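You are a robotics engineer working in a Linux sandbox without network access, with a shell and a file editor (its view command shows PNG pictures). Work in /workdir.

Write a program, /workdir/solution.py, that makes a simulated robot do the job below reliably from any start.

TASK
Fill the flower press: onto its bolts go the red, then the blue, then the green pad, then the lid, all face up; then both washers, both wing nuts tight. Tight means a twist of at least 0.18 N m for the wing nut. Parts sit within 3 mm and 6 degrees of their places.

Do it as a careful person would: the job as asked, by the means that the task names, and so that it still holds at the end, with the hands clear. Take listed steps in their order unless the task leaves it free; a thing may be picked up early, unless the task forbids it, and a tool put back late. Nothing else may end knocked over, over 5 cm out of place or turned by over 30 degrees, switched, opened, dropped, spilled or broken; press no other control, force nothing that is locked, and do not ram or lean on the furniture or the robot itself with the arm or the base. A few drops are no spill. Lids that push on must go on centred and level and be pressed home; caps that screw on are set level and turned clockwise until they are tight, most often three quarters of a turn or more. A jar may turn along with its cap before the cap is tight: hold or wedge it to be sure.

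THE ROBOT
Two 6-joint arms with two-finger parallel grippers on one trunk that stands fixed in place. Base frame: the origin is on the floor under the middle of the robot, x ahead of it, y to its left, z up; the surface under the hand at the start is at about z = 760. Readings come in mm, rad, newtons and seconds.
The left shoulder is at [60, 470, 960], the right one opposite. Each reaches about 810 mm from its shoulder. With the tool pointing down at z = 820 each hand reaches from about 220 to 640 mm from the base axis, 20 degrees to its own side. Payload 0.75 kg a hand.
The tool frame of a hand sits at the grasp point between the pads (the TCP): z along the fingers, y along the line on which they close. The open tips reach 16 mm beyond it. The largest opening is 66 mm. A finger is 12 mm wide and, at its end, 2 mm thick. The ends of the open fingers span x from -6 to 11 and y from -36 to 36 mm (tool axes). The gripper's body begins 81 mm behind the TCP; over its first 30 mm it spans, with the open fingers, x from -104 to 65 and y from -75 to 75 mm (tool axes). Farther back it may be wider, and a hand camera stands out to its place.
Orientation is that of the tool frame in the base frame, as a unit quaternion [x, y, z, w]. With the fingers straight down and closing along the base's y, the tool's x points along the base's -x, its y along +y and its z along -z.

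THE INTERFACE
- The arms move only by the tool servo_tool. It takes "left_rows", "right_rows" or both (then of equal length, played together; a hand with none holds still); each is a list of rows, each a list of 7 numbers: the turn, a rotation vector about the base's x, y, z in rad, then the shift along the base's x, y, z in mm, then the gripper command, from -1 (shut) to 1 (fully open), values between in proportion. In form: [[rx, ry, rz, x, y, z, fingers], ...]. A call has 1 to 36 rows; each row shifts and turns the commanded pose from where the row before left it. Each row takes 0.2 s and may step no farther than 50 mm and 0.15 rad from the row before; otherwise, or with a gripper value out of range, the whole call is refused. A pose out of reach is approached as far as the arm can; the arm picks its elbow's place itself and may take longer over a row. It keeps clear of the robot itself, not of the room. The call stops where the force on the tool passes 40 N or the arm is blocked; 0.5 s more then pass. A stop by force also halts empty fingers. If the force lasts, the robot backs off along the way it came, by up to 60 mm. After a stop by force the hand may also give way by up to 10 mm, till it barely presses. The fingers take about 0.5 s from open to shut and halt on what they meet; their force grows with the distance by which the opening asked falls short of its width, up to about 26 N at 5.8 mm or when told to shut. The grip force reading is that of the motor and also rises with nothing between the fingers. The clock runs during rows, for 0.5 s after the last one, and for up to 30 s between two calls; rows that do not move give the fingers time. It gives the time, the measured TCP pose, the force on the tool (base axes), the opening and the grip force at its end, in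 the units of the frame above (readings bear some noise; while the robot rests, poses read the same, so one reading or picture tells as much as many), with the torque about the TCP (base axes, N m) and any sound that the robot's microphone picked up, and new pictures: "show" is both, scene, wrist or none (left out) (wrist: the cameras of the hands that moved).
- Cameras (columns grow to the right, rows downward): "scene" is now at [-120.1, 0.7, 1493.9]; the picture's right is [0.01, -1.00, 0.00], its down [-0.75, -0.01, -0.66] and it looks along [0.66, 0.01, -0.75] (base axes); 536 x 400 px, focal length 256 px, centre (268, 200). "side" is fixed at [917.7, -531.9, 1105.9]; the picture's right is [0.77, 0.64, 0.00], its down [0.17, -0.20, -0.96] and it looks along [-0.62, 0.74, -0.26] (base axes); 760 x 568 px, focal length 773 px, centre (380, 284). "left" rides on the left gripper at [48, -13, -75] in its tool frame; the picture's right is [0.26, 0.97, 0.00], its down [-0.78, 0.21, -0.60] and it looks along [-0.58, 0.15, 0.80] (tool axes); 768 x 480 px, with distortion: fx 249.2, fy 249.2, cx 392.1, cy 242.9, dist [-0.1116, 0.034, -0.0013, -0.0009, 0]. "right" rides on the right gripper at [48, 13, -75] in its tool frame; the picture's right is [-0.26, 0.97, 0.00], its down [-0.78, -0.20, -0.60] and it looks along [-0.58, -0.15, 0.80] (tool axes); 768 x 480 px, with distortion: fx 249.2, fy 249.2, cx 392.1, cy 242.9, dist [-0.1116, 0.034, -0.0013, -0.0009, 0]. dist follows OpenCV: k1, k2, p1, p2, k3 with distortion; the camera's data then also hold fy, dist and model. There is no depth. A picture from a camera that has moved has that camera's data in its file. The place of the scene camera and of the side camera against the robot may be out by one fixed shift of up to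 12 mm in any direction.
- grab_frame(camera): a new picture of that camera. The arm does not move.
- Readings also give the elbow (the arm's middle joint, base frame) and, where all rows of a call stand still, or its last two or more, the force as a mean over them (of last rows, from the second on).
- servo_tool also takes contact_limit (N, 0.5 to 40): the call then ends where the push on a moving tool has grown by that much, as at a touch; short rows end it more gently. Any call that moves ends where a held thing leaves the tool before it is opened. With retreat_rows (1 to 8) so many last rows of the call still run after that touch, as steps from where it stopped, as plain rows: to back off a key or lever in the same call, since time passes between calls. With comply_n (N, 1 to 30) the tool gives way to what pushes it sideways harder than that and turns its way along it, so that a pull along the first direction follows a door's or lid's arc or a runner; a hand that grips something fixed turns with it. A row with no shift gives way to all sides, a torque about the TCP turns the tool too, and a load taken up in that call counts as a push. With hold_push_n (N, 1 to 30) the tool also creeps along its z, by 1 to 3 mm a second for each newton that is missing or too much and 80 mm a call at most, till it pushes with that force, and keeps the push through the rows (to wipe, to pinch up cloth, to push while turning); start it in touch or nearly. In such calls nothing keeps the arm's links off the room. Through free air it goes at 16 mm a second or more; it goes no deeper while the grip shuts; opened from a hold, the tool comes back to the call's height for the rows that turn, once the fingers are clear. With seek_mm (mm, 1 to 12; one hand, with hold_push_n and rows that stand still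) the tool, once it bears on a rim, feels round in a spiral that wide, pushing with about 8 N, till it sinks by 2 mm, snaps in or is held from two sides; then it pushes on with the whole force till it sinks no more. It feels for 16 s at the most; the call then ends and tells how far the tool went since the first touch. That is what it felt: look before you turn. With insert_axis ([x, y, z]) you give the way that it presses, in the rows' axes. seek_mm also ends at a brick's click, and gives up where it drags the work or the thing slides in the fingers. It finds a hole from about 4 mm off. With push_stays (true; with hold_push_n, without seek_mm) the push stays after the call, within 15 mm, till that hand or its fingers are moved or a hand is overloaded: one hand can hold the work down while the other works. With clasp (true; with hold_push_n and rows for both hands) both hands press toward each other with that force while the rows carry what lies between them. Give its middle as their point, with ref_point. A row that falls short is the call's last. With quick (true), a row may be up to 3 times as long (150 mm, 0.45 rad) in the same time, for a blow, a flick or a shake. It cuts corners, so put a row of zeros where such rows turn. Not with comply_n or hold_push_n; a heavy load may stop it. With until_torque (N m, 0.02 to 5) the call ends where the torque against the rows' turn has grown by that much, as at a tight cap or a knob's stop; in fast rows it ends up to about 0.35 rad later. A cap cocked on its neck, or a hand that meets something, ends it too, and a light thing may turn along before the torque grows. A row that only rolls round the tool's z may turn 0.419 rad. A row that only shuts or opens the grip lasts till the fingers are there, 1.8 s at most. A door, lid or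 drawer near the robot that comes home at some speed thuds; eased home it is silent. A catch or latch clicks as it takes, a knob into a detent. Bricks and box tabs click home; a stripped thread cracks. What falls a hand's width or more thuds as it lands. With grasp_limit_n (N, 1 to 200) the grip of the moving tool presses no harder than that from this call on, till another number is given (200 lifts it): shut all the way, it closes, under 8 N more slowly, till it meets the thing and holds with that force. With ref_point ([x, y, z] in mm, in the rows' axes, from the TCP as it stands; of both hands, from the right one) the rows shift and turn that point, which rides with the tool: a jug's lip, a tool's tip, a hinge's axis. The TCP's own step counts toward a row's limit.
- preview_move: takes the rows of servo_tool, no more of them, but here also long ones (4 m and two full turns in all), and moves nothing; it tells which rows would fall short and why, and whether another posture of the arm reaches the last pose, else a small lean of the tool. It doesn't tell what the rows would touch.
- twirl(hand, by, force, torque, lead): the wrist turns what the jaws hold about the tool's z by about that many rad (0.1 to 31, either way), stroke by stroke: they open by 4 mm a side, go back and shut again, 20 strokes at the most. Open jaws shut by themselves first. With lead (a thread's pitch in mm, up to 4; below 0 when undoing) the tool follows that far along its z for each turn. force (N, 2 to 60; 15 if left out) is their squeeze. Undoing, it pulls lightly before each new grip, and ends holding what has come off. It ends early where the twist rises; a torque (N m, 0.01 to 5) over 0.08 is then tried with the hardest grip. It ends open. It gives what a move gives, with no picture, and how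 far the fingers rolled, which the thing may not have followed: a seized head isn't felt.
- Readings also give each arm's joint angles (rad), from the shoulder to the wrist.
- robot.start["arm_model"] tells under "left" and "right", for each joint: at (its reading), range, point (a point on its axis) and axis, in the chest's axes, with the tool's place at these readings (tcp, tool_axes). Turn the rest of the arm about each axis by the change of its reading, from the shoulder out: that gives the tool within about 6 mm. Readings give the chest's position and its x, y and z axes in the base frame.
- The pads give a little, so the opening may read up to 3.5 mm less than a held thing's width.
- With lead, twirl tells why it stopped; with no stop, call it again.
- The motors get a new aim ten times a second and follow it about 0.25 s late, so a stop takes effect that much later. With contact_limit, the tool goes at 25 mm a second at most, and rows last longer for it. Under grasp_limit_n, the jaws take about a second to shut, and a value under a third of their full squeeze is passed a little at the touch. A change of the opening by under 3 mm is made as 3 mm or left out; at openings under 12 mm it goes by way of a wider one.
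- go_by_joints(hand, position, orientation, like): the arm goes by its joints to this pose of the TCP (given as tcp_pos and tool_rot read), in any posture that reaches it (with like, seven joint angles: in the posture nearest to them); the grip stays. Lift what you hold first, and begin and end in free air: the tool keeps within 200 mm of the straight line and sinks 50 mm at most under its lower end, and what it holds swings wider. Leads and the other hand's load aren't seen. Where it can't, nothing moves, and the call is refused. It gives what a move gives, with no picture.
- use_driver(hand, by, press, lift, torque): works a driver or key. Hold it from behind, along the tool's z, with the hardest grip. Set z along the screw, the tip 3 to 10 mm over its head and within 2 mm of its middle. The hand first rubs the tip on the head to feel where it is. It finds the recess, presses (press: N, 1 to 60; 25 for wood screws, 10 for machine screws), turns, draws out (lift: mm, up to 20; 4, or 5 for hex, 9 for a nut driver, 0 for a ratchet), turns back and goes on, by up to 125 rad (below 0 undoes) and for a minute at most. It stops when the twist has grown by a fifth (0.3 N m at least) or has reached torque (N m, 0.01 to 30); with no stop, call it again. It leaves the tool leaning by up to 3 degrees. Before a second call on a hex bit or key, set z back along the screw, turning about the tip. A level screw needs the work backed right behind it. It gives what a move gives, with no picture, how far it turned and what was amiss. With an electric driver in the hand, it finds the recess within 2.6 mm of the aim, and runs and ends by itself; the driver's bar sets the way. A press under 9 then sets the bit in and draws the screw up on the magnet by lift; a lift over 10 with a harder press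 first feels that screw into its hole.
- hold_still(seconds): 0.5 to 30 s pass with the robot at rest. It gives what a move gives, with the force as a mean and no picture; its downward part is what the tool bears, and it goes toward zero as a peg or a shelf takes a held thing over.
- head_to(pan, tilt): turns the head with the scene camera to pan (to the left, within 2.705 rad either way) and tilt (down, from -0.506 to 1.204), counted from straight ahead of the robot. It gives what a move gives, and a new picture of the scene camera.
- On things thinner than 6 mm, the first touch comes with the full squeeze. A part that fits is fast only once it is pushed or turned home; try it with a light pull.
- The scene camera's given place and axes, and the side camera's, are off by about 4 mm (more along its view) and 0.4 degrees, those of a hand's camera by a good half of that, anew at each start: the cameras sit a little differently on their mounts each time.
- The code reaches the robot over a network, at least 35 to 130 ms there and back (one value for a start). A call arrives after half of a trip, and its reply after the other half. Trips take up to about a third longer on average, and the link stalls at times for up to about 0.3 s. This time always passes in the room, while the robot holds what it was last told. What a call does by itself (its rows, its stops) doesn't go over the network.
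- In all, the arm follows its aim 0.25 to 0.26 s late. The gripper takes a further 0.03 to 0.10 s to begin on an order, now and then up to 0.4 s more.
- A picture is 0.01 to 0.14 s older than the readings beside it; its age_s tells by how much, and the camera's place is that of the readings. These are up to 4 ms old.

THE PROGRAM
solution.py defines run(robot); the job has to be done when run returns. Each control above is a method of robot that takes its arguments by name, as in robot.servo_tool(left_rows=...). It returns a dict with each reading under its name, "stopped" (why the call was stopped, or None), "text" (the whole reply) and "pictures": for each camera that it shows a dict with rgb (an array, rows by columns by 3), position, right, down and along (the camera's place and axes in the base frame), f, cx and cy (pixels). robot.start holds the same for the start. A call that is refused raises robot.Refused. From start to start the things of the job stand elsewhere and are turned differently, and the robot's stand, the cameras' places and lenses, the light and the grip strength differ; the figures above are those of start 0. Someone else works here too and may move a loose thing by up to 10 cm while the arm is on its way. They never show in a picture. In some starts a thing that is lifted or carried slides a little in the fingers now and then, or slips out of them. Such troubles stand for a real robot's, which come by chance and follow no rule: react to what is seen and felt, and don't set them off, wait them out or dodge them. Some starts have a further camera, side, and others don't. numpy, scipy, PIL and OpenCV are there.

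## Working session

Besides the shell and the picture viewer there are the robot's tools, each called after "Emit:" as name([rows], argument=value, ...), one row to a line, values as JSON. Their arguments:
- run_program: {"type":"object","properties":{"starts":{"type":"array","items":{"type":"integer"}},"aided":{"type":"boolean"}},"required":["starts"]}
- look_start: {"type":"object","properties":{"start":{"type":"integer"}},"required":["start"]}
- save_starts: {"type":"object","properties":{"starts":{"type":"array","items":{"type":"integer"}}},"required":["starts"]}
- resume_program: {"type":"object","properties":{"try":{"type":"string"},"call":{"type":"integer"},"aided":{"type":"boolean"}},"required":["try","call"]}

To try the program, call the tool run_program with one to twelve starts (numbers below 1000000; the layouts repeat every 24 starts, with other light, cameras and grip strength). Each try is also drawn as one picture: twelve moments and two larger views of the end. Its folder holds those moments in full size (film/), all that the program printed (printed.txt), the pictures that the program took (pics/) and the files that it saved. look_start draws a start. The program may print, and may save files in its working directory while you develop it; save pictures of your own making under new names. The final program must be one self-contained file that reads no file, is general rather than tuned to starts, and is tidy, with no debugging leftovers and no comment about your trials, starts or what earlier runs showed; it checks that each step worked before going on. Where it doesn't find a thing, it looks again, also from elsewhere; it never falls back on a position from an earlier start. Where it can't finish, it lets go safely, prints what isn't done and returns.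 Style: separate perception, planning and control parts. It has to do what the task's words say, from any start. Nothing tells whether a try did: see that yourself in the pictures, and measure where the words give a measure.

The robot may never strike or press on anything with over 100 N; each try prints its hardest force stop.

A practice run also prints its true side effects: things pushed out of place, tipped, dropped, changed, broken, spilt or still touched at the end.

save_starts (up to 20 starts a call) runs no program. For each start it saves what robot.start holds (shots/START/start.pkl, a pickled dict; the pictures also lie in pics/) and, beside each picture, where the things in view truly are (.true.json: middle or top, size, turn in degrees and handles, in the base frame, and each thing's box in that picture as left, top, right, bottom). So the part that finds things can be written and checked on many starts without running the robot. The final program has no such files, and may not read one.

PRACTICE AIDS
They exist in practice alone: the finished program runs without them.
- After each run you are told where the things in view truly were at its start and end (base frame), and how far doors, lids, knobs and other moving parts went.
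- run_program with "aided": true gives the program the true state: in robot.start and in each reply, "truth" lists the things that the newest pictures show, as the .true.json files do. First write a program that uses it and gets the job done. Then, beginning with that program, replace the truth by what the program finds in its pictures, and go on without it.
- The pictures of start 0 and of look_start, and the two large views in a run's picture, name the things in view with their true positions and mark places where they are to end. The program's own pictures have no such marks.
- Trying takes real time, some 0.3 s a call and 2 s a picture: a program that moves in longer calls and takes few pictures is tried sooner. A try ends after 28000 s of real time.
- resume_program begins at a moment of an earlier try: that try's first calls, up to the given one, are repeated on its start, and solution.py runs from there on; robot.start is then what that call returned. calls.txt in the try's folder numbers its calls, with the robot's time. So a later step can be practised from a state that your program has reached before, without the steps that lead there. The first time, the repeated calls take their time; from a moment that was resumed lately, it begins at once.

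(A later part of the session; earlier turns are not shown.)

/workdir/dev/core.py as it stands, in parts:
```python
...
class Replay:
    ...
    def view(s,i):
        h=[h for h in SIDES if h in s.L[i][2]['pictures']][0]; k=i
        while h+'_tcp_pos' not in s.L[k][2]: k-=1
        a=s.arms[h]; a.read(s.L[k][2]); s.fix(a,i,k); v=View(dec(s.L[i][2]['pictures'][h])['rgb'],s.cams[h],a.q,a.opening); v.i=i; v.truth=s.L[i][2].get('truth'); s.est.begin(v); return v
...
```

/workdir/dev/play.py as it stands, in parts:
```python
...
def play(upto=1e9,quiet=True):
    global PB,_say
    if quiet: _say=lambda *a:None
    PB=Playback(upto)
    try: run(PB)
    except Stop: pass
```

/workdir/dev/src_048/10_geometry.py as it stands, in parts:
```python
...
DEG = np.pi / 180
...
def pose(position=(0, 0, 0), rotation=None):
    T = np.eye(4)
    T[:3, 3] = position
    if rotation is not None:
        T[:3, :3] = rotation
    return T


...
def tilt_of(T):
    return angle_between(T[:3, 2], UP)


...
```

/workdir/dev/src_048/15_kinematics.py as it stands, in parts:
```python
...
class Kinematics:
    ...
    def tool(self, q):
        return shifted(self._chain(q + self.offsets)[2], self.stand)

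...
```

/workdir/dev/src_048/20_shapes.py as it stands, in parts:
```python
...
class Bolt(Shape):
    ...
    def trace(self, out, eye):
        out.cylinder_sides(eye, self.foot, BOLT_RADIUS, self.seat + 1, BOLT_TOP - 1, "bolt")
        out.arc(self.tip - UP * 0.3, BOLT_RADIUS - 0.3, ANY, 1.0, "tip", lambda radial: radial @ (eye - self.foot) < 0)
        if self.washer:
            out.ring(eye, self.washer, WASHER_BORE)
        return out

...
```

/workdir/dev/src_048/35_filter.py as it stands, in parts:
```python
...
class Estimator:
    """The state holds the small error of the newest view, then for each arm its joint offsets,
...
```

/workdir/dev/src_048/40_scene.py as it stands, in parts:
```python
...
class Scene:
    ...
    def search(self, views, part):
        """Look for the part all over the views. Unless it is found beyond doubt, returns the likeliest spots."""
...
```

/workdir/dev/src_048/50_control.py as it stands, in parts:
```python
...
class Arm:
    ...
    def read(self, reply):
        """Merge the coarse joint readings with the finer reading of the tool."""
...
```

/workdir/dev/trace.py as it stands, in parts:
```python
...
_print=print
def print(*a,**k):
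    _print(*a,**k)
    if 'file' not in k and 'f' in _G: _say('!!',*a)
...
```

View /workdir/viz/a.png

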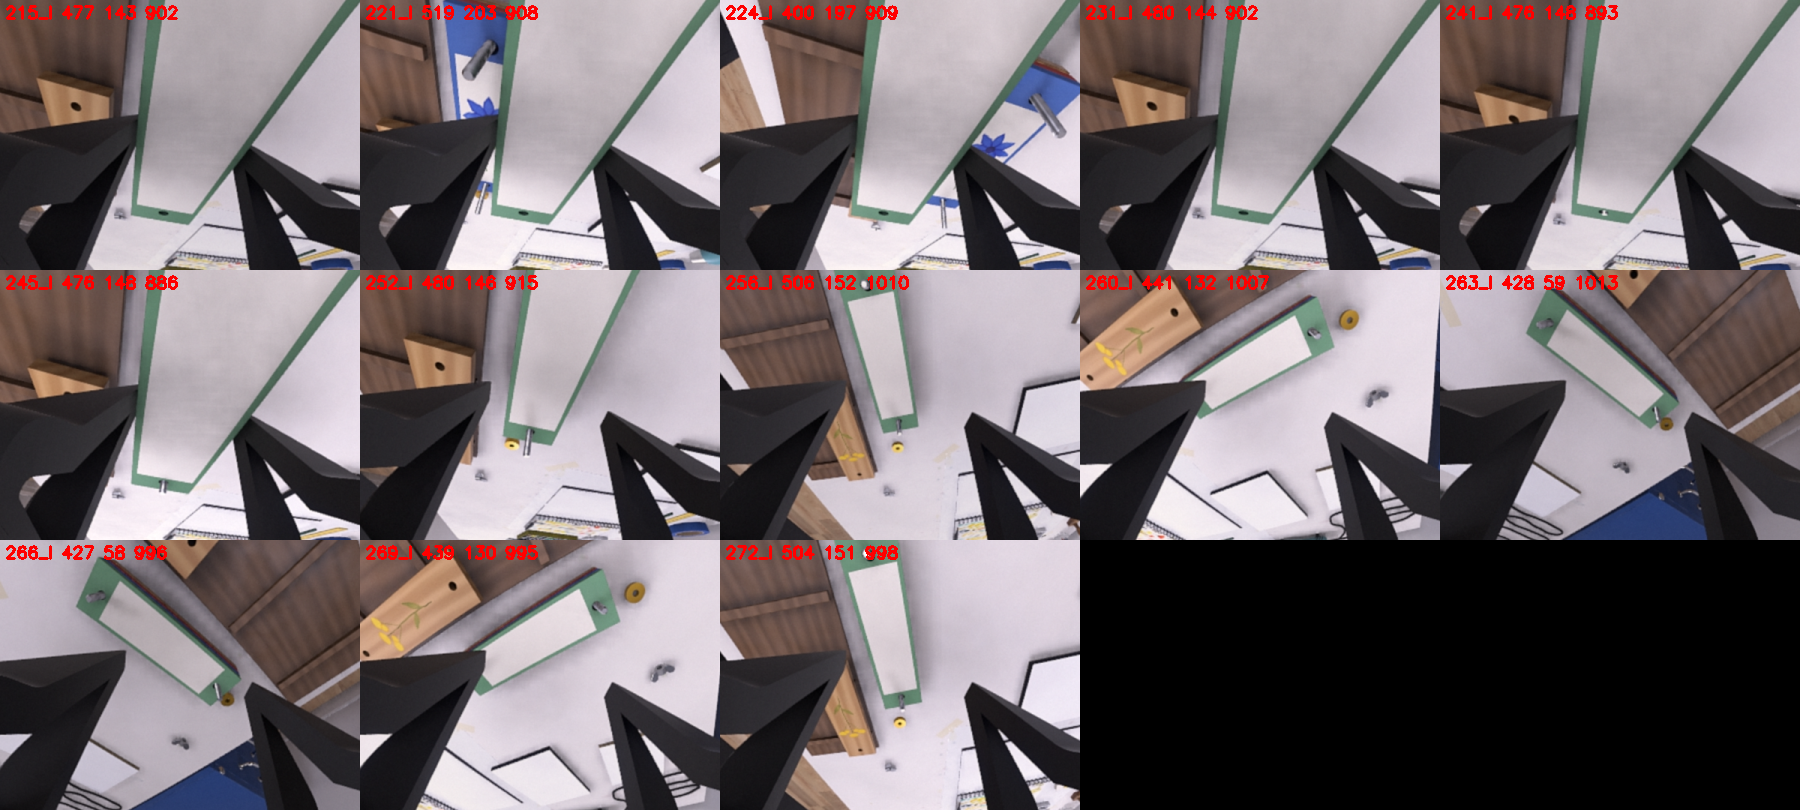

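```bash
cd /workdir; cp solution.py /tmp/sol_traced.py; cat > solution.py <<'E'
def run(robot):
    r = robot.grab_frame(camera="left")
    for t in r.get("truth") or []:
        if any(w in str(t.get("name")) for w in ("base", "pad")): print(t)
E
sed -n 1,215p src/40_scene.py; grep -n grab runs/053_start192/calls.txt | sed -n 50,70p | tr '\n' ' '
```

```text
# ======================================================================================
# Perception 4: finding the parts and keeping track of them
# ======================================================================================

AREA_LOW, AREA_CELLS, AREA_CELL = np.array([190.0, -480.0]), (200, 320), 3.0
AREA = np.dstack([*np.meshgrid(*(low + AREA_CELL * np.arange(n) for low, n in zip(AREA_LOW, AREA_CELLS)), indexing="ij"),
                  np.full(AREA_CELLS, TABLE_Z)])
VIEW_PLAY = spread(0.6, 0.6, 0.004, 0.004)      # how well two views agree once the arms' errors are known

Match = namedtuple("Match", "support pose covariance")
NO_MATCH = Match(0.0, None, None)


def area_cells(points):
    index = ((points[:, :2] - AREA_LOW) / AREA_CELL).round().astype(int)
    return tuple(np.clip(index, 0, np.array(AREA_CELLS) - 1).T)


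def gaps_to(points, obstacles):
    """About how far each point is from the nearest of the (shape, pose) pairs."""
    return np.min([shape.gap(apply(invert(T), points)) for shape, T in obstacles], 0)


def convincing(view, shape, sighting, blockers):
    """Polished steel mirrors its surroundings, so its colour proves nothing."""
    return (sighting.support > shape.least_support and sighting.amount > shape.least_amount
            and (shape.colour in (None, "steel") or view.colour_share(shape, sighting.pose, blockers) > 0.4))


class Scene:
    """The parts and the table. A part has no pose while it is lost, carried or built into the press."""

    def __init__(self, kinematics, cameras):
        self.estimator = Estimator(kinematics, cameras)
        self.press, self.lid = Part("press", Press()), Part("lid", Slab("wood"))
        self.pads = [Part(colour + " pad", Slab(colour)) for colour in ("red", "blue", "green")]
        self.washers = [Part("washer", Washer()) for _ in SIDES]
        self.nuts = [Part("wing nut", Nut()) for _ in SIDES]
        self.rack = None
        self.bare_votes, self.table = np.zeros(AREA_CELLS), np.ones(AREA_CELLS, bool)

    def forget(self):
        for part in self.known():
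            part.lose(None)
        self.rack, self.bare_votes[:], self.table[:] = None, 0, True
        self.estimator.forget_arms()

    def known(self, but=None):
        parts = self.press, self.lid, *self.pads, *self.washers, *self.nuts
        return [part for part in parts if part.pose is not None and part is not but]

    def things(self, but=None):
        return [(part.shape, part.pose) for part in self.known(but)]

    def obstacles(self, but=None):
        return self.things(but) + [(Stand(), np.eye(4))] + [(Rack(), self.rack)] * (self.rack is not None)

    def blockers(self, view, but=None):
        return self.things(but) + view.in_the_way

    # ---- The table

    def _area_plan(self, view, z, but=None):
        """Colours of the work area at the heights z, and which cells the view shows well and clear of known parts."""
        rgb, shown = view.plan(AREA_LOW, AREA_CELLS, AREA_CELL, z)
        shown &= flat_distance(AREA, view.eye) < 1.3 * (view.eye[2] - z)
        rays = (AREA + np.multiply.outer(z - TABLE_Z, UP))[shown] - view.eye
        shown[shown] = view.sees(view.eye + rays * (1 - 6 / rays[:, 2:]), self.blockers(view, but))
        return rgb / view.white, shown

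    def note_table(self, view):
        rgb, shown = self._area_plan(view, TABLE_Z)
        bare = (rgb.min(2) > 0.55) & (rgb.min(2) > 0.8 * rgb.max(2))
        self.bare_votes += shown * np.where(bare, 1.0, -1.5)

    def distance_to_things(self, but=None):
        return gaps_to(AREA.reshape(-1, 3) + UP * 5, self.obstacles(but)).reshape(AREA_CELLS)

    def _floor_heights(self):
        """For each cell of the area: the height of the table, or of the press or the rack on it."""
        heights, points = np.full(AREA_CELLS, TABLE_Z), AREA.reshape(-1, 3) + UP * 3
        for solid, T in ((Rack.solids[0], self.rack), (self.press.shape.stack, self.press.pose)):
            if T is not None:
                heights[gaps_to(points, [(solid, T)]).reshape(AREA_CELLS) < 0] = TABLE_Z + solid.depth[2]
        return heights

    def map_table(self, views):
        """Find the part of the table top that holds nothing but the things of the job."""
        for view in views:
            self.note_table(view)
        plain = ndimage.binary_opening((self.bare_votes > 0) | (self.distance_to_things() < 16), iterations=2)
        regions, _ = ndimage.label(plain)
        self.table = regions == regions[area_cells(self.press.middle[None])]

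    def on_table(self, points):
        return self.table[area_cells(points)]

    def surface_under(self, point):
        """Height of the surface at a point, and whether a small part there might lean on something."""
        column = np.append(point[:2], 0) + np.outer(np.arange(TABLE_Z + 0.5, TABLE_Z + BOLT_TOP), UP)
        gaps = gaps_to(column, [(shape, T) for shape, T in self.obstacles() if not shape.small])
        z = np.max(column[gaps < 0, 2] + 0.5, initial=TABLE_Z)
        return z, bool((gaps[column[:, 2] > z + 3] < np.minimum(column[column[:, 2] > z + 3, 2] - z - 1, 12)).any())

    def spot_under(self, point):
        """Where to look for what has been let go of at a point."""
        return np.append(point[:2], self.surface_under(point)[0] + 7)

    # ---- Finding a part

    def _spots(self, views, part):
        """Places whose colour or contrast suits the part, the likeliest first."""
        shape, small = part.shape, part.shape.small
        z = self._floor_heights() + 7 if small else np.full(AREA_CELLS, TABLE_Z + shape.height + 6)
        total, count = np.zeros(AREA_CELLS), np.zeros(AREA_CELLS)
        for view in views:
            rgb, shown = self._area_plan(view, z, part)
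            mass = likeness(shape.colour, rgb)
            if shape.colour == "steel":
                coarse = np.clip(rgb * 180, 0, 255).astype(np.uint8)
                around = cv2.medianBlur(coarse, 21).astype(float)
                mass *= ramp(np.abs(coarse - around).max(2) / (around.max(2) + 40), 0.04, 0.14)
            total += mass * shown
            count += shown
        mass, cells = total / (count + 0.1), shape.size / AREA_CELL
        if shape.colour == "wood":
            mass = ndimage.grey_opening(mass, 5)
        merit = near = ndimage.gaussian_filter(mass, 0.17 * cells)
        peaks = (near == ndimage.maximum_filter(near, int(0.6 * cells))) & (near > 0.1)
        if small:
            ring = (circle(16)[:, :2] * 0.75 * cells).round().astype(int)
            merit = near / (0.12 + np.sort([np.roll(near, step, (0, 1)) for step in ring], 0)[-4:].mean(0))
        merit = merit * (0.2 + ndimage.binary_erosion(ndimage.binary_fill_holes(self.table), iterations=6))
        return np.column_stack([AREA[peaks][:, :2], z[peaks]])[np.argsort(-merit[peaks])]

    def _bolt_near(self, point):
        bolts = self.press.shape.bolts.values() if self.press.pose is not None else ()
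        return next((bolt for bolt in bolts if flat_distance(apply(self.press.pose, bolt.foot), point) < 14), None)

    def _guesses(self, view, part, point, radius):
        """Poses, each with its covariance, in which the part might lie near the point."""
        shape = part.shape
        if part is self.press:
            floors, play = [TABLE_Z], 0
        elif self.rack is None:
            floors, play = [RACK_Z], 0
        elif isinstance(shape, Slab):
            floors, play = [TABLE_Z + 2, RACK_Z, RACK_Z + 12], spread(2, 6, 0.12, 0)
        elif bolt := self._bolt_near(point):
            floors, play = TABLE_Z + np.linspace(bolt.seat, BOLT_TOP - 2, 3), spread(0, 1.5, 0.03, 0)
        else:
            floors, play = [self.surface_under(point)[0]], 0
        return [(T, shape.freedom(T) + play) for z in floors for T in match_poses(
            view, shape, [shifted(T, np.append(point[:2], z)) for T in shape.rests()], radius, 3 + 3 * (part in self.nuts))]

    def _leaning_guesses(self, views, part, point, radius):
        """The same for a part that leans on something."""
        shape = part.shape
        if isinstance(shape, Slab):
            return [(T, spread(2.5, 3, 0.08, 0.04)) for T in tumbled_poses(views, shape, point, self.on_table)]
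        z, uneven = self.surface_under(point)
        if not (shape.small and uneven):
            return []
        starts = [shifted(T, np.append(point[:2], z + 1.5)) for T in shape.rests() + shape.leans()]
        return [(T, shape.freedom(T) + spread(0, 2, 0.15, 0))
                for view in views[:2] for T in match_poses(view, shape, starts, radius, 5)]

    def _views_of(self, views, part, points):
        """The views that show most of these points, the nearest first."""
        showing = [view for view in views if view.sees(points, self.blockers(view, part)).mean() > 0.45
                   and np.linalg.norm(points.mean(0) - view.eye) < 380]
        return sorted(showing, key=lambda view: np.linalg.norm(points.mean(0) - view.eye) / view.sees(points).mean() ** 2)

    def _match(self, views, part, T, covariance):
        """Fit one pose to several views."""
        supports = []
        for view in views:
            blockers = self.blockers(view, part)
            sighting = best_sighting(view, part.shape, [T], covariance + VIEW_PLAY, blockers)
            if convincing(view, part.shape, sighting, blockers):
                rows, values = sighting.equations()
                S = rows @ (covariance + VIEW_PLAY) @ rows.T + np.eye(6)
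                gain = np.linalg.solve(S, rows @ covariance).T
                T = nudged(T, gain @ (values + rows @ step_between(T, view.pose @ sighting.in_camera)))
                covariance = covariance - gain @ S @ gain.T
                supports.append(sighting.support)
            elif not supports:
                break
            else:
                supports.append(min(sighting.support, 0.8 * part.shape.least_support))
        return Match(sum(supports) / (len(views) + 0.2), T, covariance)

    def _is_another(self, part, point):
        """Does a known part of the same colour lie at this point?"""
        return any(other.shape.colour == part.shape.colour and flat_distance(other.middle, point) < min(0.6 * part.shape.size, 35)
                   for other in self.known(part))

    def _has_room(self, part, T):
        """Could the part be at T, given the other things?"""
        core = apply(T, part.shape.face * [1, 1, 0] + UP * part.shape.height / 2)
        return (not self._is_another(part, apply(T, part.shape.middle)) and core[:, 2].min() > TABLE_Z - 6
                and np.median(gaps_to(core, self.obstacles(part))) > 0)

    def _face_checked(self, views, slab, T):
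        """The pose T or, if the print shows that the other side is the top, the one turned over."""
        votes = []
        for candidate in (T, slab.shape.turned_over(T)):
            shares = [view.print_share(slab.shape, candidate, self.blockers(view, slab)) for view in views]
            votes.append((max((share for share in shares if share is not None), default=slab.shape.least_print), candidate))
        return max(votes, key=lambda vote: vote[0])[1]

    def _best_match(self, views, part, point, radius, belief=()):
        """Look for the part near a point, also starting from the (pose, covariance) pairs in `belief`."""
217:217 434.5 s grab_frame 221:221 440.6 s grab_frame 224:224 446.0 s grab_frame 227:227 451.4 s grab_frame 230:230 454.8 s grab_frame 233:233 460.2 s grab_frame 236:236 465.6 s grab_frame 241:241 473.9 s grab_frame 244:244 476.8 s grab_frame 251:251 488.1 s grab_frame 254:254 493.7 s grab_frame 269:269 527.9 s grab_frame 272:272 533.3 s grab_frame 275:275 540.4 s grab_frame 278:278 551.0 s grab_frame 281:281 556.5 s grab_frame 284:284 561.9 s grab_frame 287:287 572.6 s grab_frame 290:290 578.0 s grab_frame 293:293 583.4 s grab_frame 296:296 591.1 s grab_frame 
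```

Emit:
resume_program(try="053_start192", call=236, aided=true)

```text
start 192: the program ran to its end; ended at 466 s after 1 calls; force stops 0; side effects: none; picture: runs/054_start192/film.png
truly, at the start (base frame, mm): flower press base middle [499.0, 78.0, 794.0], turned -88.0 degrees; poppy pad middle [334.0, -28.0, 777.0], turned -92.0 degrees; cornflower pad middle [419.0, 183.0, 777.0], turned -92.0 degrees; blotter pad middle [341.0, 186.0, 777.0], turned -92.0 degrees; flower press lid middle [412.0, -31.0, 779.0], turned -92.0 degrees; thick washer middle [511.0, 203.0, 763.0], turned 162.0 degrees; thick washer middle [487.0, -74.0, 763.0], turned 23.0 degrees; wing nut middle [626.0, 215.0, 766.0], turned 102.0 degrees; wing nut middle [445.0, -202.0, 766.0], turned 110.0 degrees; drying board middle [377.0, 77.0, 766.0], turned -92.0 degrees
truly, at the end (base frame, mm): flower press base middle [496.0, 82.0, 794.0], turned -88.0 degrees; poppy pad middle [497.0, 81.0, 778.0], turned -88.0 degrees; cornflower pad middle [497.0, 81.0, 787.0], turned 92.0 degrees; blotter pad middle [497.0, 82.0, 796.0], turned 92.0 degrees; flower press lid middle [412.0, -31.0, 779.0], turned -92.0 degrees; thick washer middle [511.0, 203.0, 763.0], turned 162.0 degrees; thick washer middle [487.0, -74.0, 763.0], turned 23.0 degrees; wing nut middle [626.0, 215.0, 766.0], turned 102.0 degrees; wing nut middle [445.0, -202.0, 766.0], turned 110.0 degrees; drying board middle [377.0, 77.0, 766.0], turned -92.0 degrees; sketch block middle [825.0, 140.0, 764.0], turned -95.0 degrees; large paper block middle [805.0, -65.0, 765.0], turned -87.0 degrees; round brush middle [614.0, -525.0, 775.0], turned 90.0 degrees
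truly, parts that move: sketchbook cover turns from 0 (shut) to 180 (open) degrees: 180 at the start, 180 to 180 on the way, 180 at the end; painted page turns from 0 (shut) to 180 (open) degrees: -0 at the start, -0 to -0 on the way, -0 at the end
{'name': 'flower press base', 'centre': [496.0, 82.0, 794.0], 'size': [180.0, 50.0, 69.0], 'yaw': -88.0, 'tilt': 0, 'foot_top_z': [760.0, 829.0]}
{'name': 'poppy pad', 'centre': [497.0, 81.0, 778.0], 'size': [180.0, 50.0, 9.0], 'yaw': -88.0, 'tilt': 0, 'foot_top_z': [774.0, 783.0]}
{'name': 'cornflower pad', 'centre': [497.0, 81.0, 787.0], 'size': [180.0, 50.0, 9.0], 'yaw': 92.0, 'tilt': 0, 'foot_top_z': [783.0, 792.0]}
{'name': 'blotter pad', 'centre': [497.0, 82.0, 796.0], 'size': [180.0, 50.0, 9.0], 'yaw': 92.0, 'tilt': 0, 'foot_top_z': [792.0, 801.0]}
```

```bash
cd /workdir; cp /tmp/sol_traced.py solution.py; export OMP_NUM_THREADS=1 OPENBLAS_NUM_THREADS=1; cat > /tmp/r.py <<'E'
RUN='053_start192'
exec(open('/workdir/dev/play.py').read())
_ab=Estimator.absorb
def ab(s,part,sg,play=0.08):
    k=s.kinematics['left']; z0=k.tool(s.view.q)[2,3]; p0=part.pose[:3,3].copy(); t0=k.tool(s.view.q)[:3,3]
    r=_ab(s,part,sg,play)
    if PB.n>72: _print(PB.n-1,part.name,'sup %.2f n%.0f play %.2f'%(sg.support,sg.amount,play),r,'dtool',k.tool(s.view.q)[:3,3]-t0,'dpart',part.pose[:3,3]-p0,'stand z %.1f'%k.stand[2],'tilt %.2f'%(tilt_of(part.pose)/DEG))
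    return r
Estimator.absorb=ab
play(236)
E
python3 /tmp/r.py; sed -n 215,290p src/40_scene.py; sed -n '/^class Press/,/^class Washer/p;/^class Bolt/,/^class [A-Z]/p' src/20_shapes.py
```

```text
76 red pad sup 0.87 n171 play 0.08 True dtool [-0.24  0.07  0.43] dpart [-0.01  0.01 -0.01] stand z -0.7 tilt 0.09
79 red pad sup 0.85 n172 play 0.08 True dtool [ 0.01  0.06 -0.03] dpart [-0.   -0.01  0.  ] stand z -0.7 tilt 0.08
87 press sup 0.78 n91 play 0.08 True dtool [-0.    0.07  0.31] dpart [-0.35 -0.43 -0.  ] stand z -0.3 tilt 0.19
87 press sup 0.79 n39 play 0.15 True dtool [ 0.   -0.    0.01] dpart [-0.    0.01  0.  ] stand z -0.3 tilt 0.19
87 press sup 0.93 n21 play 1.15 True dtool [-0.   -0.   -0.01] dpart [0. 0. 0.] stand z -0.3 tilt 0.19
90 press sup 0.75 n125 play 0.08 True dtool [ 0.01  0.   -0.43] dpart [0.12 0.09 0.01] stand z -0.9 tilt 0.15
90 press sup 0.70 n52 play 0.15 True dtool [ 0.    0.   -0.03] dpart [0.02 0.01 0.  ] stand z -0.9 tilt 0.14
90 press sup 0.89 n38 play 1.15 True dtool [-0. -0. -0.] dpart [-0. -0.  0.] stand z -0.9 tilt 0.14
105 red pad sup 0.86 n168 play 0.08 True dtool [-0.01  0.   -0.01] dpart [0.87 0.01 0.29] stand z -0.9 tilt 0.18
109 blue pad sup 0.92 n167 play 0.08 True dtool [-0.01 -0.03  0.03] dpart [0. 0. 0.] stand z -0.8 tilt 0.06
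112 blue pad sup 0.88 n170 play 0.08 True dtool [ 0.05 -0.06 -0.2 ] dpart [0.   0.   0.01] stand z -1.1 tilt 0.09
120 press sup 0.80 n83 play 0.80 True dtool [ 0.02 -0.05  1.56] dpart [-0.53  0.47 -0.02] stand z 0.3 tilt 0.14
120 press sup 0.82 n39 play 0.15 True dtool [ 0.01 -0.02 -0.15] dpart [-0.39  0.34  0.  ] stand z 0.2 tilt 0.16
120 press sup 0.88 n14 play 1.15 True dtool [0.   0.   0.01] dpart [-0.1  -0.02  0.  ] stand z 0.2 tilt 0.16
123 press sup 0.74 n116 play 0.80 True dtool [-0.01 -0.01 -0.57] dpart [0.18 0.3  0.01] stand z -0.4 tilt 0.16
123 press sup 0.68 n47 play 0.15 True dtool [-0.01 -0.01 -0.63] dpart [0.3  0.57 0.01] stand z -1.1 tilt 0.15
123 press sup 0.81 n32 play 1.15 True dtool [ 0.   -0.   -0.01] dpart [-0.02  0.    0.  ] stand z -1.1 tilt 0.15
138 blue pad sup 0.89 n162 play 0.08 True dtool [ 0.    0.01 -0.04] dpart [ 0.12 -0.48  0.55] stand z -1.2 tilt 0.20
142 green pad sup 0.90 n167 play 0.08 True dtool [ 0.02 -0.06 -0.24] dpart [ 0.    0.01 -0.  ] stand z -1.4 tilt 0.04
145 green pad sup 0.87 n171 play 0.08 True dtool [ 0.01 -0.07 -0.  ] dpart [ 0.    0.01 -0.  ] stand z -1.5 tilt 0.07
154 press sup 0.50 n81 play 0.80 True dtool [0.   0.01 0.48] dpart [-0.87 -0.34 -0.01] stand z -1.1 tilt 0.15
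154 press sup 0.78 n12 play 1.15 True dtool [ 0.   -0.   -0.05] dpart [-0.38  0.02  0.  ] stand z -1.1 tilt 0.15
157 press sup 0.72 n104 play 0.80 True dtool [-0.    0.    0.09] dpart [ 0.11  0.35 -0.  ] stand z -1.0 tilt 0.16
157 press sup 0.42 n39 play 0.15 True dtool [0.   0.   0.43] dpart [-0.5  -0.79 -0.01] stand z -0.5 tilt 0.18
157 press sup 0.77 n26 play 1.15 True dtool [-0.    0.    0.02] dpart [ 0.03 -0.   -0.  ] stand z -0.5 tilt 0.18
188 press sup 0.65 n81 play 0.80 True dtool [ 0.01 -0.04  1.97] dpart [-0.72  0.21 -0.01] stand z 1.4 tilt 0.17
188 press sup 0.72 n36 play 0.15 True dtool [ 0.   -0.03 -0.3 ] dpart [-0.63  0.54  0.  ] stand z 1.1 tilt 0.21
188 press sup 0.78 n11 play 1.15 True dtool [ 0. -0.  0.] dpart [-0.23 -0.02  0.  ] stand z 1.1 tilt 0.21
191 press sup 0.69 n105 play 0.80 True dtool [-0.01 -0.01 -0.87] dpart [0.35 0.39 0.01] stand z 0.1 tilt 0.22
191 press sup 0.49 n39 play 0.15 True dtool [0.01 0.   0.87] dpart [-0.4  -0.8  -0.01] stand z 1.1 tilt 0.25
191 press sup 0.75 n26 play 1.15 True dtool [-0.   -0.   -0.02] dpart [ 0.08 -0.    0.  ] stand z 1.1 tilt 0.25
217 green pad sup 0.86 n160 play 0.08 True dtool [ 0.  -0.  -0.2] dpart [0.01 0.34 2.8 ] stand z 0.9 tilt 0.34
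        """Look for the part near a point, also starting from the (pose, covariance) pairs in `belief`."""
        shape, is_slab = part.shape, isinstance(part.shape, Slab)
        views = self._views_of(views, part, point + circle(12) * min(0.5 * shape.size, 50))[:4]

        def better(best, views, guesses):
            matches = (self._match(views, part, *guess) for guess in guesses)
            return max([best] + [match for match in matches if self._has_room(part, match.pose)], key=lambda match: match.support)

        best = better(NO_MATCH, views, belief)
        orders = [views[first:] + views[:first] for first in range(len(views))]
        for tries, order in enumerate(orders):
            if best.support < shape.sure_support - 0.04 * tries:
                best = better(best, order, self._guesses(order[0], part, point, radius))
        if best.support < shape.sure_support - 0.06:
            guesses = self._leaning_guesses(views, part, point, radius)
            for order in orders:
                best = better(best, order, guesses)
        return best._replace(pose=self._face_checked(views, part, best.pose)) if is_slab and best.support else best

    def _accept(self, part, match, enough):
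        if match.support > enough:
            self.estimator.put(part, match.pose, match.covariance + spread(0.8, 0, 0, 0.004))
        part.sure = match.support > enough
        return part.sure

    def identify(self, views, part, point):
        """Look for the part near a point in close views. If they show only a doubtful match, returns where that is."""
        shape, belief = part.shape, []
        if part.pose is not None:
            belief = [(part.pose, self.estimator.cov[part.slot, part.slot] + shape.freedom(part.pose))]
        part.lose(point)
        match = self._best_match(views, part, point, 10 + 0.4 * shape.size, belief)
        doubtful = not self._accept(part, match, shape.fair_support) and match.support > 0.9 * shape.least_support
        return apply(match.pose, shape.middle) if doubtful else None

    def search(self, views, part):
        """Look for the part all over the views. Unless it is found beyond doubt, returns the likeliest spots."""
        spots = []
        for spot in [spot for spot in self._spots(views, part) if not self._is_another(part, spot)][:5]:
            match = self._best_match(views, part, spot, 0.45 * part.shape.size)
            if self._accept(part, match, part.shape.sure_support):
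                return []
            if match.support > part.shape.least_support + 0.04:
                spots.append((match.support, apply(match.pose, part.shape.middle)))
            else:
                spots.append((0, spot))
        return [spot for _, spot in sorted(spots, key=lambda entry: -entry[0])]

    # ---- Tracking in the newest view

    def _follow(self, view, part, shape, play):
        blockers = self.blockers(view, part)
        if view.expected_edges(shape, part.pose, blockers).weight.sum() < shape.least_amount:
            return None
        doubt = self.estimator.doubt(part.pose[:3, 3], part) + spread(play, play / 2, play / 200, play / 100)
        guesses, sideways = [part.pose], np.sqrt(doubt[0, 0] + doubt[1, 1])
        vague = sideways > 2.5 and shape.colour
        if vague:
            turns = np.arange(-4, 5) * 5 / max(shape.size, 60)
            guesses += match_poses(view, shape, [nudged(part.pose, np.eye(6)[5] * a) for a in turns], 4 * sideways, 2)
        sighting = best_sighting(view, shape, guesses, doubt, blockers)
        if vague and sighting.support < shape.sure_support - 0.04:
            return None
        return sighting if convincing(view, shape, sighting, blockers) else None

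    def track(self, view, part):
        """Refine the part's pose; False if the view doesn't show it there."""
        sighting = self._follow(view, part, part.shape, 1.0)
        layered = part is self.press and part.shape.height > BASE_HEIGHT
        return bool(sighting) and self.estimator.absorb(part, sighting, 0.8 if layered else 0.08)

    def track_bolt(self, view, bolt):
        sighting = self._follow(view, self.press, bolt, 0.5)
        distance = np.linalg.norm(apply(self.press.pose, bolt.tip) - view.eye)     # from afar, its glints pass for edges
        return bool(sighting) and self.estimator.absorb(self.press, sighting, 0.15 + ramp(distance, 130, 180))

class Bolt(Shape):
    """One bolt, in the frame of the press; it is bare from the height `seat` up."""

    size, least_support = 4 * BOLT_RADIUS, 0.4

    def __init__(self, x):
        self.foot, self.seat, self.washer = X_AXIS * x, BASE_HEIGHT, None
        self.tip = self.foot + UP * BOLT_TOP
        self.solids = [Cylinder(self.foot, BOLT_RADIUS, BOLT_TOP)]

    def add_washer(self):
        self.washer = Cylinder(self.foot + UP * self.seat, WASHER_RADIUS, WASHER_HEIGHT)
        self.solids.append(self.washer)
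        self.seat += WASHER_HEIGHT

    def add_nut(self):
        self.solids.append(Cylinder(self.foot + UP * self.seat, *WING.max(0)))

    def trace(self, out, eye):
        out.cylinder_sides(eye, self.foot, BOLT_RADIUS, self.seat + 1, BOLT_TOP - 1, "bolt")
        out.arc(self.tip - UP * 0.3, BOLT_RADIUS - 0.3, ANY, 1.0, "tip", lambda radial: radial @ (eye - self.foot) < 0)
        if self.washer:
            out.ring(eye, self.washer, WASHER_BORE)
        return out

    def outline(self, eye):
        out = self.trace(Outline(), eye).done()
        return out.select((out.part == "tip") | ~self.hides(eye, out.point))


class Press(Shape):
class Press(Shape):
    """The base with its bolts and all that is on them so far; `height` is that of the stack."""

    least_support, fair_support, sure_support = 0.45, 0.52, 0.6

    def __init__(self):
        self.bolts = {"left": Bolt(BOLT_X), "right": Bolt(-BOLT_X)}
        self._set_top(Slab("wood"), BASE_HEIGHT)

    def _set_top(self, slab, height):
        self.height, self.colour, self.middle = height, slab.colour, UP * height
        self.face = slab.face + UP * (height - slab.height)
        self.stack = Prism.board(SLAB_LENGTH, SLAB_WIDTH, 0, height)
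        for bolt in self.bolts.values():
            bolt.seat = height

    def add_slab(self, slab):
        self._set_top(slab, self.height + slab.height)

    @property
    def solids(self):
        return [self.stack] + [solid for bolt in self.bolts.values() for solid in bolt.solids]

    def outline(self, eye):
        out = Outline()
        out.prism(eye, self.stack, 4.0, 1.0, "side")
        for bolt in self.bolts.values():
            if not bolt.washer:
                bolt.trace(out, eye)
        return out.done()


class Washer(Shape):
```

```bash
cd /workdir; ls runs/*/trace.txt | wc -l; ls runs/*/log.pkl | tr '\n' ' '; df -h /workdir | tail -1; cat > /tmp/st.py <<'E'
import glob,re,collections
import numpy as np
rows=[]
for f in sorted(glob.glob('/workdir/runs/0[345]*/trace.txt')):
    run=f.split('/')[-2]
    if int(run[:3])<36: continue
    L=open(f).read().split('\n'); part=None; B=[]; P=[]
    for i,l in enumerate(L):
        m=re.search(r' pick (left|right) (red pad|blue pad|green pad|lid|washer|wing nut|press)',l)
        if m: part=m.group(2); B=[]; P=[]
        m=re.search(r'press Bolt (\S+) n(\d+) d\[(.*)\]',l)
        if m: B.append((float(m[1]),int(m[2]),np.array(m[3].split(),float)))
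        m=re.search(r'press Press (\S+) n(\d+) d\[(.*)\]',l)
        if m: P.append((float(m[1]),int(m[2]),np.array(m[3].split(),float)))
        if '_touch_down' in l and (B or P):
            nxt=next((x for x in L[i+1:] if '_touch_down' in x or 'let_go' in x or '==' in x or '!!' in x or 'shut_on' in x),'')
            ok='let_go' in nxt or 'shut_on' in nxt
            d=next((x for x in L[i+2:i+5] if 'depth' in x),'').split('->')[-1]
            rows.append((run,part,ok,B,P,d)); B=[];P=[]
print(len(rows))
for kind in (('red pad',),('blue pad','green pad','lid'),('washer',),('wing nut',)):
    R=[r for r in rows if r[1] in kind]; print(kind,len(R),sum(r[2] for r in R))
    for lo,hi in ((0,.5),(.5,.6),(.6,.7),(.7,1.1)):
        S=[r for r in R if r[3] and lo<=min([b[0] for b in r[3] if b[1]>=28] or [1])<hi]; print('   ',lo,hi,len(S),sum(r[2] for r in S))
for r in rows:
    if not r[2]: print(r[0],r[1],r[5],[(b[0],b[1]) for b in r[3]],[(p[0],p[2][2].item()) for p in r[4]])
E
python3 /tmp/st.py
```

```text
77
runs/005_start0/log.pkl runs/006_start0/log.pkl runs/006_start1/log.pkl runs/006_start2/log.pkl runs/006_start3/log.pkl runs/007_start0/log.pkl runs/008_start0/log.pkl runs/009_start0/log.pkl runs/010_start0/log.pkl runs/011_start1/log.pkl runs/011_start12/log.pkl runs/011_start13/log.pkl runs/011_start15/log.pkl runs/011_start16/log.pkl runs/011_start18/log.pkl runs/011_start2/log.pkl runs/011_start20/log.pkl runs/011_start22/log.pkl runs/011_start3/log.pkl runs/011_start5/log.pkl runs/011_start8/log.pkl runs/012_start0/log.pkl runs/013_start0/log.pkl runs/014_start0/log.pkl runs/015_start0/log.pkl runs/016_start0/log.pkl runs/017_start0/log.pkl runs/018_start0/log.pkl runs/019_start0/log.pkl runs/020_start0/log.pkl runs/021_start0/log.pkl runs/022_start0/log.pkl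 runs/026_start42/log.pkl runs/027_start42/log.pkl runs/028_start42/log.pkl runs/029_start42/log.pkl runs/030_start42/log.pkl runs/031_start42/log.pkl runs/032_start25/log.pkl runs/036_start102/log.pkl runs/036_start106/log.pkl runs/036_start119/log.pkl runs/053_start186/log.pkl runs/053_start187/log.pkl runs/053_start188/log.pkl runs/053_start189/log.pkl runs/053_start190/log.pkl runs/053_start191/log.pkl runs/053_start192/log.pkl runs/053_start203/log.pkl runs/053_start204/log.pkl runs/053_start227/log.pkl runs/053_start228/log.pkl runs/053_start252/log.pkl /dev/vda        252G  8.6G   73G  11% /
294
('red pad',) 38 34
    0 0.5 0 0
    0.5 0.6 2 2
    0.6 0.7 18 14
    0.7 1.1 18 18
('blue pad', 'green pad', 'lid') 113 92
    0 0.5 3 0
    0.5 0.6 12 9
    0.6 0.7 49 42
    0.7 1.1 49 41
('washer',) 70 62
    0 0.5 0 0
    0.5 0.6 0 0
    0.6 0.7 0 0
    0.7 1.1 70 62
('wing nut',) 73 47
    0 0.5 0 0
    0.5 0.6 0 0
    0.6 0.7 17 11
    0.7 1.1 55 36
036_start105 blue pad  -0.2 [(0.67, 41), (0.79, 28), (0.83, 34), (0.62, 27)] [(0.72, 1.13), (0.75, 0.28)]
036_start110 blue pad  -0.4 [(0.82, 14), (0.75, 31), (0.73, 28)] [(0.58, -0.54), (0.71, -0.79)]
036_start110 lid  -0.9 [(0.69, 13), (0.56, 29), (0.72, 19)] [(0.54, -0.29), (0.69, -0.04)]
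037_start107 washer  [(0.66, 19), (0.69, 18)] [(0.73, -1.24), (0.75, -3.12)]
037_start110 washer  -0.9 [(0.74, 19), (0.59, 20)] [(0.63, 0.8), (0.71, -1.04)]
037_start110 wing nut  0.3 [(0.76, 66), (0.74, 62)] [(0.72, 2.49), (0.87, 0.09)]
037_start112 lid  0.2 [(0.74, 32), (0.81, 10), (0.59, 31), (0.76, 19)] [(0.73, -1.3), (0.66, 0.75)]
037_start115 wing nut  -0.7 [(0.77, 54), (0.77, 58)] [(0.81, 0.16), (0.85, 0.57)]
037_start117 wing nut  -1.6 [(0.78, 66), (0.69, 62)] [(0.7, -1.41), (0.71, 0.23)]
039_start120 washer  -0.4 [(0.72, 19), (0.53, 20)] [(0.72, -1.52), (0.69, 1.37)]
039_start122 wing nut  0.5 [(0.83, 60), (0.63, 62)] [(0.73, -1.35), (0.67, 0.54)]
040_start132 red pad  0.1 [(0.71, 37), (0.64, 27), (0.66, 51), (0.78, 18)] [(0.66, -0.74), (0.62, 0.81)]
040_start132 blue pad  0.1 [(0.75, 35), (0.69, 17), (0.71, 46), (0.75, 15)] [(0.68, -0.42), (0.7, -0.07)]
040_start132 green pad  -0.9 [(0.73, 34), (0.63, 21), (0.64, 38), (0.82, 13)] [(0.59, -1.03), (0.69, -0.2)]
040_start132 lid  -1.0 [(0.73, 21), (0.58, 28), (0.59, 18)] [(0.65, 0.28)]
040_start134 green pad  -1.4 [(0.75, 23), (0.74, 14), (0.61, 28), (0.65, 23)] [(0.7, -1.55), (0.63, -0.36)]
040_start135 blue pad  -1.5 [(0.83, 48), (0.81, 10), (0.8, 22), (0.47, 26)] [(0.78, -0.77), (0.66, 0.04)]
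040_start135 green pad  -1.7 [(0.83, 39), (0.67, 18), (0.49, 21)] [(0.75, -0.78), (0.66, 0.36)]
040_start135 green pad  -0.8 [(0.76, 30), (0.79, 10), (0.76, 27), (0.51, 20)] [(0.69, 1.48), (0.65, 0.23)]
040_start135 wing nut  0.4 [(0.84, 61), (0.74, 62)] [(0.73, -0.82), (0.79, 1.2)]
040_start138 washer  -0.7 [(0.83, 19), (0.54, 18)] [(0.75, -1.8), (0.71, 1.09)]
040_start138 wing nut  -0.3 [(0.75, 62), (0.74, 61)] [(0.78, -0.89), (0.82, 1.14)]
040_start138 wing nut  -0.5 [(0.77, 65), (0.76, 62)] [(0.84, -1.6), (0.84, 0.22)]
040_start139 wing nut  -0.3 [(0.78, 67), (0.77, 62)] [(0.76, 1.72), (0.72, -0.61)]
040_start139 wing nut  0.7 [(0.75, 68), (0.76, 66)] [(0.84, -0.0), (0.85, 1.18)]
040_start140 wing nut  -0.5 [(0.76, 67), (0.71, 61)] [(0.78, -1.57), (0.81, 0.53)]
040_start141 washer  -0.7 [(0.72, 15), (0.66, 12)] [(0.8, -0.63), (0.77, 0.12)]
040_start141 wing nut  -0.1 [(0.75, 65), (0.71, 62)] [(0.9, 1.26), (0.79, 0.57)]
040_start142 wing nut  -0.2 [(0.85, 68), (0.68, 61)] [(0.76, 1.42), (0.78, -0.55)]
040_start143 wing nut  -0.6 [(0.78, 62), (0.7, 61)] [(0.76, -0.44), (0.7, 0.25)]
040_start143 wing nut  0.7 [] [(0.54, 1.57), (0.78, -0.86)]
040_start143 wing nut  1.0 [(0.68, 58), (0.73, 63)] [(0.78, -0.1), (0.76, -1.21)]
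053_start186 lid  [-1.33 -1.19] [(0.41, 17), (0.76, 10), (0.64, 30), (0.78, 19)] [(0.65, 0.6), (0.69, 0.28)]
053_start186 washer  [0.69] [(0.77, 19), (0.49, 18)] [(0.67, -0.51), (0.6, 1.06)]
053_start186 wing nut  [0.25] [(0.76, 64), (0.76, 59)] [(0.86, 0.64), (0.81, -0.77)]
053_start187 green pad  [-1.37 -1.11] [(0.8, 17), (0.74, 36), (0.79, 25)] [(0.69, -0.81), (0.76, 0.64)]
053_start187 lid  [-1.28 -1.07] [(0.75, 14), (0.69, 30), (0.68, 19)] [(0.64, 0.34), (0.72, 0.41)]
053_start187 washer  [5.61] [(0.82, 15), (0.51, 11)] [(0.72, -0.61), (0.73, 0.44)]
053_start187 wing nut  [0.13] [(0.74, 65), (0.75, 60)] [(0.74, -1.22), (0.82, 0.39)]
053_start189 blue pad  [-2.34 -2.01] [(0.81, 42), (0.47, 29), (0.77, 47), (0.68, 31)] [(0.65, -0.64), (0.7, 0.42)]
053_start189 green pad  [-1.82 -1.43] [(0.74, 36), (0.41, 24), (0.74, 39), (0.56, 27)] [(0.65, -0.34), (0.7, 0.0)]
053_start189 wing nut  [-0.31] [(0.75, 63), (0.74, 61)] [(0.74, -1.4), (0.79, 0.68)]
053_start190 wing nut  [-1.73] [(0.74, 65), (0.73, 60)] [(0.77, -2.95), (0.72, 0.95)]
053_start191 wing nut  [-0.26] [(0.78, 63), (0.73, 61)] [(0.76, 0.19), (0.83, 1.97)]
053_start192 green pad  [-1.16 -0.65] [(0.78, 12), (0.42, 39), (0.77, 26)] [(0.5, -0.99), (0.72, -0.28)]
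053_start192 green pad  [-3.77 -2.87] [(0.72, 36), (0.78, 11), (0.49, 39), (0.75, 26)] [(0.65, -3.64), (0.69, 2.45)]
053_start203 red pad  [-1.78 -0.63] [(0.72, 37), (0.86, 20), (0.66, 50), (0.85, 37)] [(0.75, -1.8), (0.74, 0.83)]
053_start204 red pad  [7.15 0.01] [(0.67, 34), (0.66, 25), (0.68, 50), (0.77, 18)] [(0.63, 0.77), (0.66, -1.07)]
053_start204 washer  [-0.44] [(0.79, 18), (0.45, 18)] [(0.78, -3.99), (0.69, 1.1)]
053_start227 blue pad  [-1.12 -1.11] [(0.75, 45), (0.68, 30), (0.75, 45), (0.74, 31)] [(0.74, -0.05), (0.75, 0.81)]
053_start227 wing nut  [0.17] [(0.71, 67), (0.71, 60)] [(0.93, 0.28), (0.86, 0.82)]
053_start228 wing nut  [-1.73] [(0.72, 66), (0.65, 60)] [(0.73, -1.58), (0.67, -1.19)]
053_start228 wing nut  [-1.25] [(0.74, 67), (0.65, 63)] [(0.74, -1.06), (0.65, 0.46)]
053_start252 red pad  [11.87 -0.21] [(0.65, 36), (0.65, 28), (0.83, 51), (0.83, 18)] [(0.64, 0.11), (0.72, -0.9)]
053_start252 lid  [-1.19 -0.91] [(0.78, 18), (0.67, 28), (0.71, 18)] [(0.55, -2.16), (0.7, 0.41)]
053_start252 lid  [-1.61 -0.99] [(0.62, 24), (0.69, 13), (0.62, 27), (0.66, 18)] [(0.58, -1.38), (0.69, 0.99)]
053_start252 wing nut  [-0.98] [(0.77, 65), (0.73, 60)] [(0.78, 1.39), (0.89, 0.27)]
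053_start252 wing nut  [-1.05] [(0.77, 66), (0.71, 61)] [(0.79, 0.19), (0.76, -0.7)]
053_start252 wing nut  [0.14] [(0.81, 63), (0.81, 63)] [(0.87, -1.27), (0.83, 1.92)]
```

```bash
cd /workdir; sed -i 's/if b\[1\]>=28/if b[1]>=1/; s/^for r in rows:/for r in []:/; s/((0,.5),(.5,.6),(.6,.7),(.7,1.1))/((0,.5),(.5,.55),(.55,.6),(.6,.7),(.7,1.1))/' /tmp/st.py; python3 /tmp/st.py; grep -h "_sinks_on" runs/053*/trace.txt | awk '{print $NF}' | sort | uniq -c; grep -B4 -A12 "_sinks_on -> False" runs/053*/trace.txt | cut -c6-190 | grep -v _follow | head -50; for s in 204 252; do sed -n '/put the red pad on/,/put the blue/p' runs/053_start$s/trace.txt | grep -E "touch|depths|best|held|sinks|let_go" | uniq | cut -c1-150; done
```

```text
294
('red pad',) 38 34
    0 0.5 0 0
    0.5 0.55 0 0
    0.55 0.6 2 2
    0.6 0.7 18 14
    0.7 1.1 18 18
('blue pad', 'green pad', 'lid') 113 92
    0 0.5 10 3
    0.5 0.55 7 6
    0.55 0.6 11 8
    0.6 0.7 55 47
    0.7 1.1 30 28
('washer',) 70 62
    0 0.5 16 14
    0.5 0.55 11 8
    0.55 0.6 15 14
    0.6 0.7 24 22
    0.7 1.1 4 4
('wing nut',) 73 47
    0 0.5 0 0
    0.5 0.55 0 0
    0.55 0.6 0 0
    0.6 0.7 17 11
    0.7 1.1 55 36
      1 False
     70 True
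053_start187/trace.txt- 289   575 _depths_on -> [5.61]
053_start187/trace.txt- 289   575 _depths_on -> [5.61]
053_start187/trace.txt- 292   578 held_pose -> [-0.41  0.13 -0.64  0.2   9.88 -0.06] False
053_start187/trace.txt- 292   578 _depths_on -> [7.41]
053_start187/trace.txt: 292   578 _sinks_on -> False
053_start187/trace.txt- 292   578 _depths_on -> [7.41]
053_start187/trace.txt- 297   586 held_pose -> [-0.25  0.1  -0.88 -0.17 10.85  0.04] False
053_start187/trace.txt- 300   590 held_pose -> [-0.49  0.12 -0.52  0.14  9.73 -0.05] False
053_start187/trace.txt- 300   590 best -> [0.44 0.   0.  ]
053_start187/trace.txt- 304   598 _touch_down -> landing [-0.18 -0.21 -0.24] miss [ 1.56 -1.05  9.06 -0.57 -1.28  0.19] F[ 1.2 -1.4 -0.4]
053_start187/trace.txt- 306   599 held_pose -> [-0.37  0.12 -0.74  0.27  9.55 -0.07] False
053_start187/trace.txt- 306   599 _depths_on -> [10.32]
053_start187/trace.txt- 306   599 _depths_on -> [10.32]
  96   245 held_pose -> [ 1.39 -0.06  8.77  0.83 -0.03 -0.25] True
  99   251 held_pose -> [ 0.66  0.02  1.71 -0.38  2.71  0.07] False
 102   261 _touch_down -> landing [-0.54  0.05  0.12] miss [ 0.78 -0.34  3.84 -0.64 -0.08 -0.19] F[0.4 0.3 1.1]
 104   262 held_pose -> [-0.46 -0.06 -0.02  0.23 -3.45 -0.07] False
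 104   262 _depths_on -> [7.15 0.01]
 105   264 best -> [0.32 0.   0.64]
 108   270 _touch_down -> landing [0.11 0.52 0.2 ] miss [ 0.56 -1.15  4.11 -0.21 -0.33 -0.46] F[-0.1 -1.   1. ]
 110   271 held_pose -> [-0.47 -0.01 -0.09 -0.07 -3.48 -0.05] False
 110   271 _depths_on -> [ 8.11 -0.33]
 111   274 best -> [-1.28  0.32 -0.64]
 119   287 _touch_down -> landing [ 0.42 -0.15  0.02] miss [ 1.73 -2.15  9.46 -0.57 -0.54 -0.03] F[-1.3  0.8 -0.4]
 121   288 held_pose -> [-0.   -0.    0.03  0.1  -0.04 -0.  ] False
 121   288 _depths_on -> [8.5  9.98]
 124   292 held_pose -> [ 0.    0.01  0.06  0.07 -0.05 -0.01] False
 124   292 _depths_on -> [16.   17.91]
 124   292 _sinks_on -> True
 125   296 let_go (443.8 103.2 775.1 y88.2 t1.0)
  87   201 held_pose -> [-0.15 -0.05 -0.04  0.14 -0.03 -0.13] False
  90   206 held_pose -> [-0.15 -0.07 -0.02  0.09 -0.04 -0.1 ] False
  95   219 _touch_down -> landing [-0.08 -0.1  -0.19] miss [ 1.25 -0.86  6.16 -0.4  -0.46  0.02] F[0.4 0.4 0.2]
  97   220 held_pose -> [-0.46 -0.11 -0.18  0.35 -5.1  -0.2 ] False
  97   220 _depths_on -> [11.87 -0.21]
  98   222 best -> [0.96 0.   0.64]
 104   233 _touch_down -> landing [ 0.49 -0.12  0.12] miss [-0.89  0.44 -0.52  0.2   0.51 -0.09] F[ 0.5 -0.3  4.8]
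 106   234 held_pose -> [ 0.01 -0.01 -0.    0.05  0.07 -0.01] False
 106   234 _depths_on -> [-0.45 -0.76]
 107   236 best -> [-1.28  0.   -0.64]
 111   243 _touch_down -> landing [ 0.09  0.26 -0.12] miss [ 1.95 -1.79 10.35 -0.61 -0.41  0.  ] F[-0.7  0.9 -0.8]
 113   244 held_pose -> [ 0.01 -0.01 -0.04  0.09  0.15  0.  ] False
 113   244 _depths_on -> [ 9.11 10.98]
 116   248 held_pose -> [ 0.01  0.   -0.04 -0.13  0.06  0.03] False
 116   248 _depths_on -> [16.94 18.61]
 116   248 _sinks_on -> True
 117   252 let_go (442.2 103.7 778.4 y88.3 t0.7)
```

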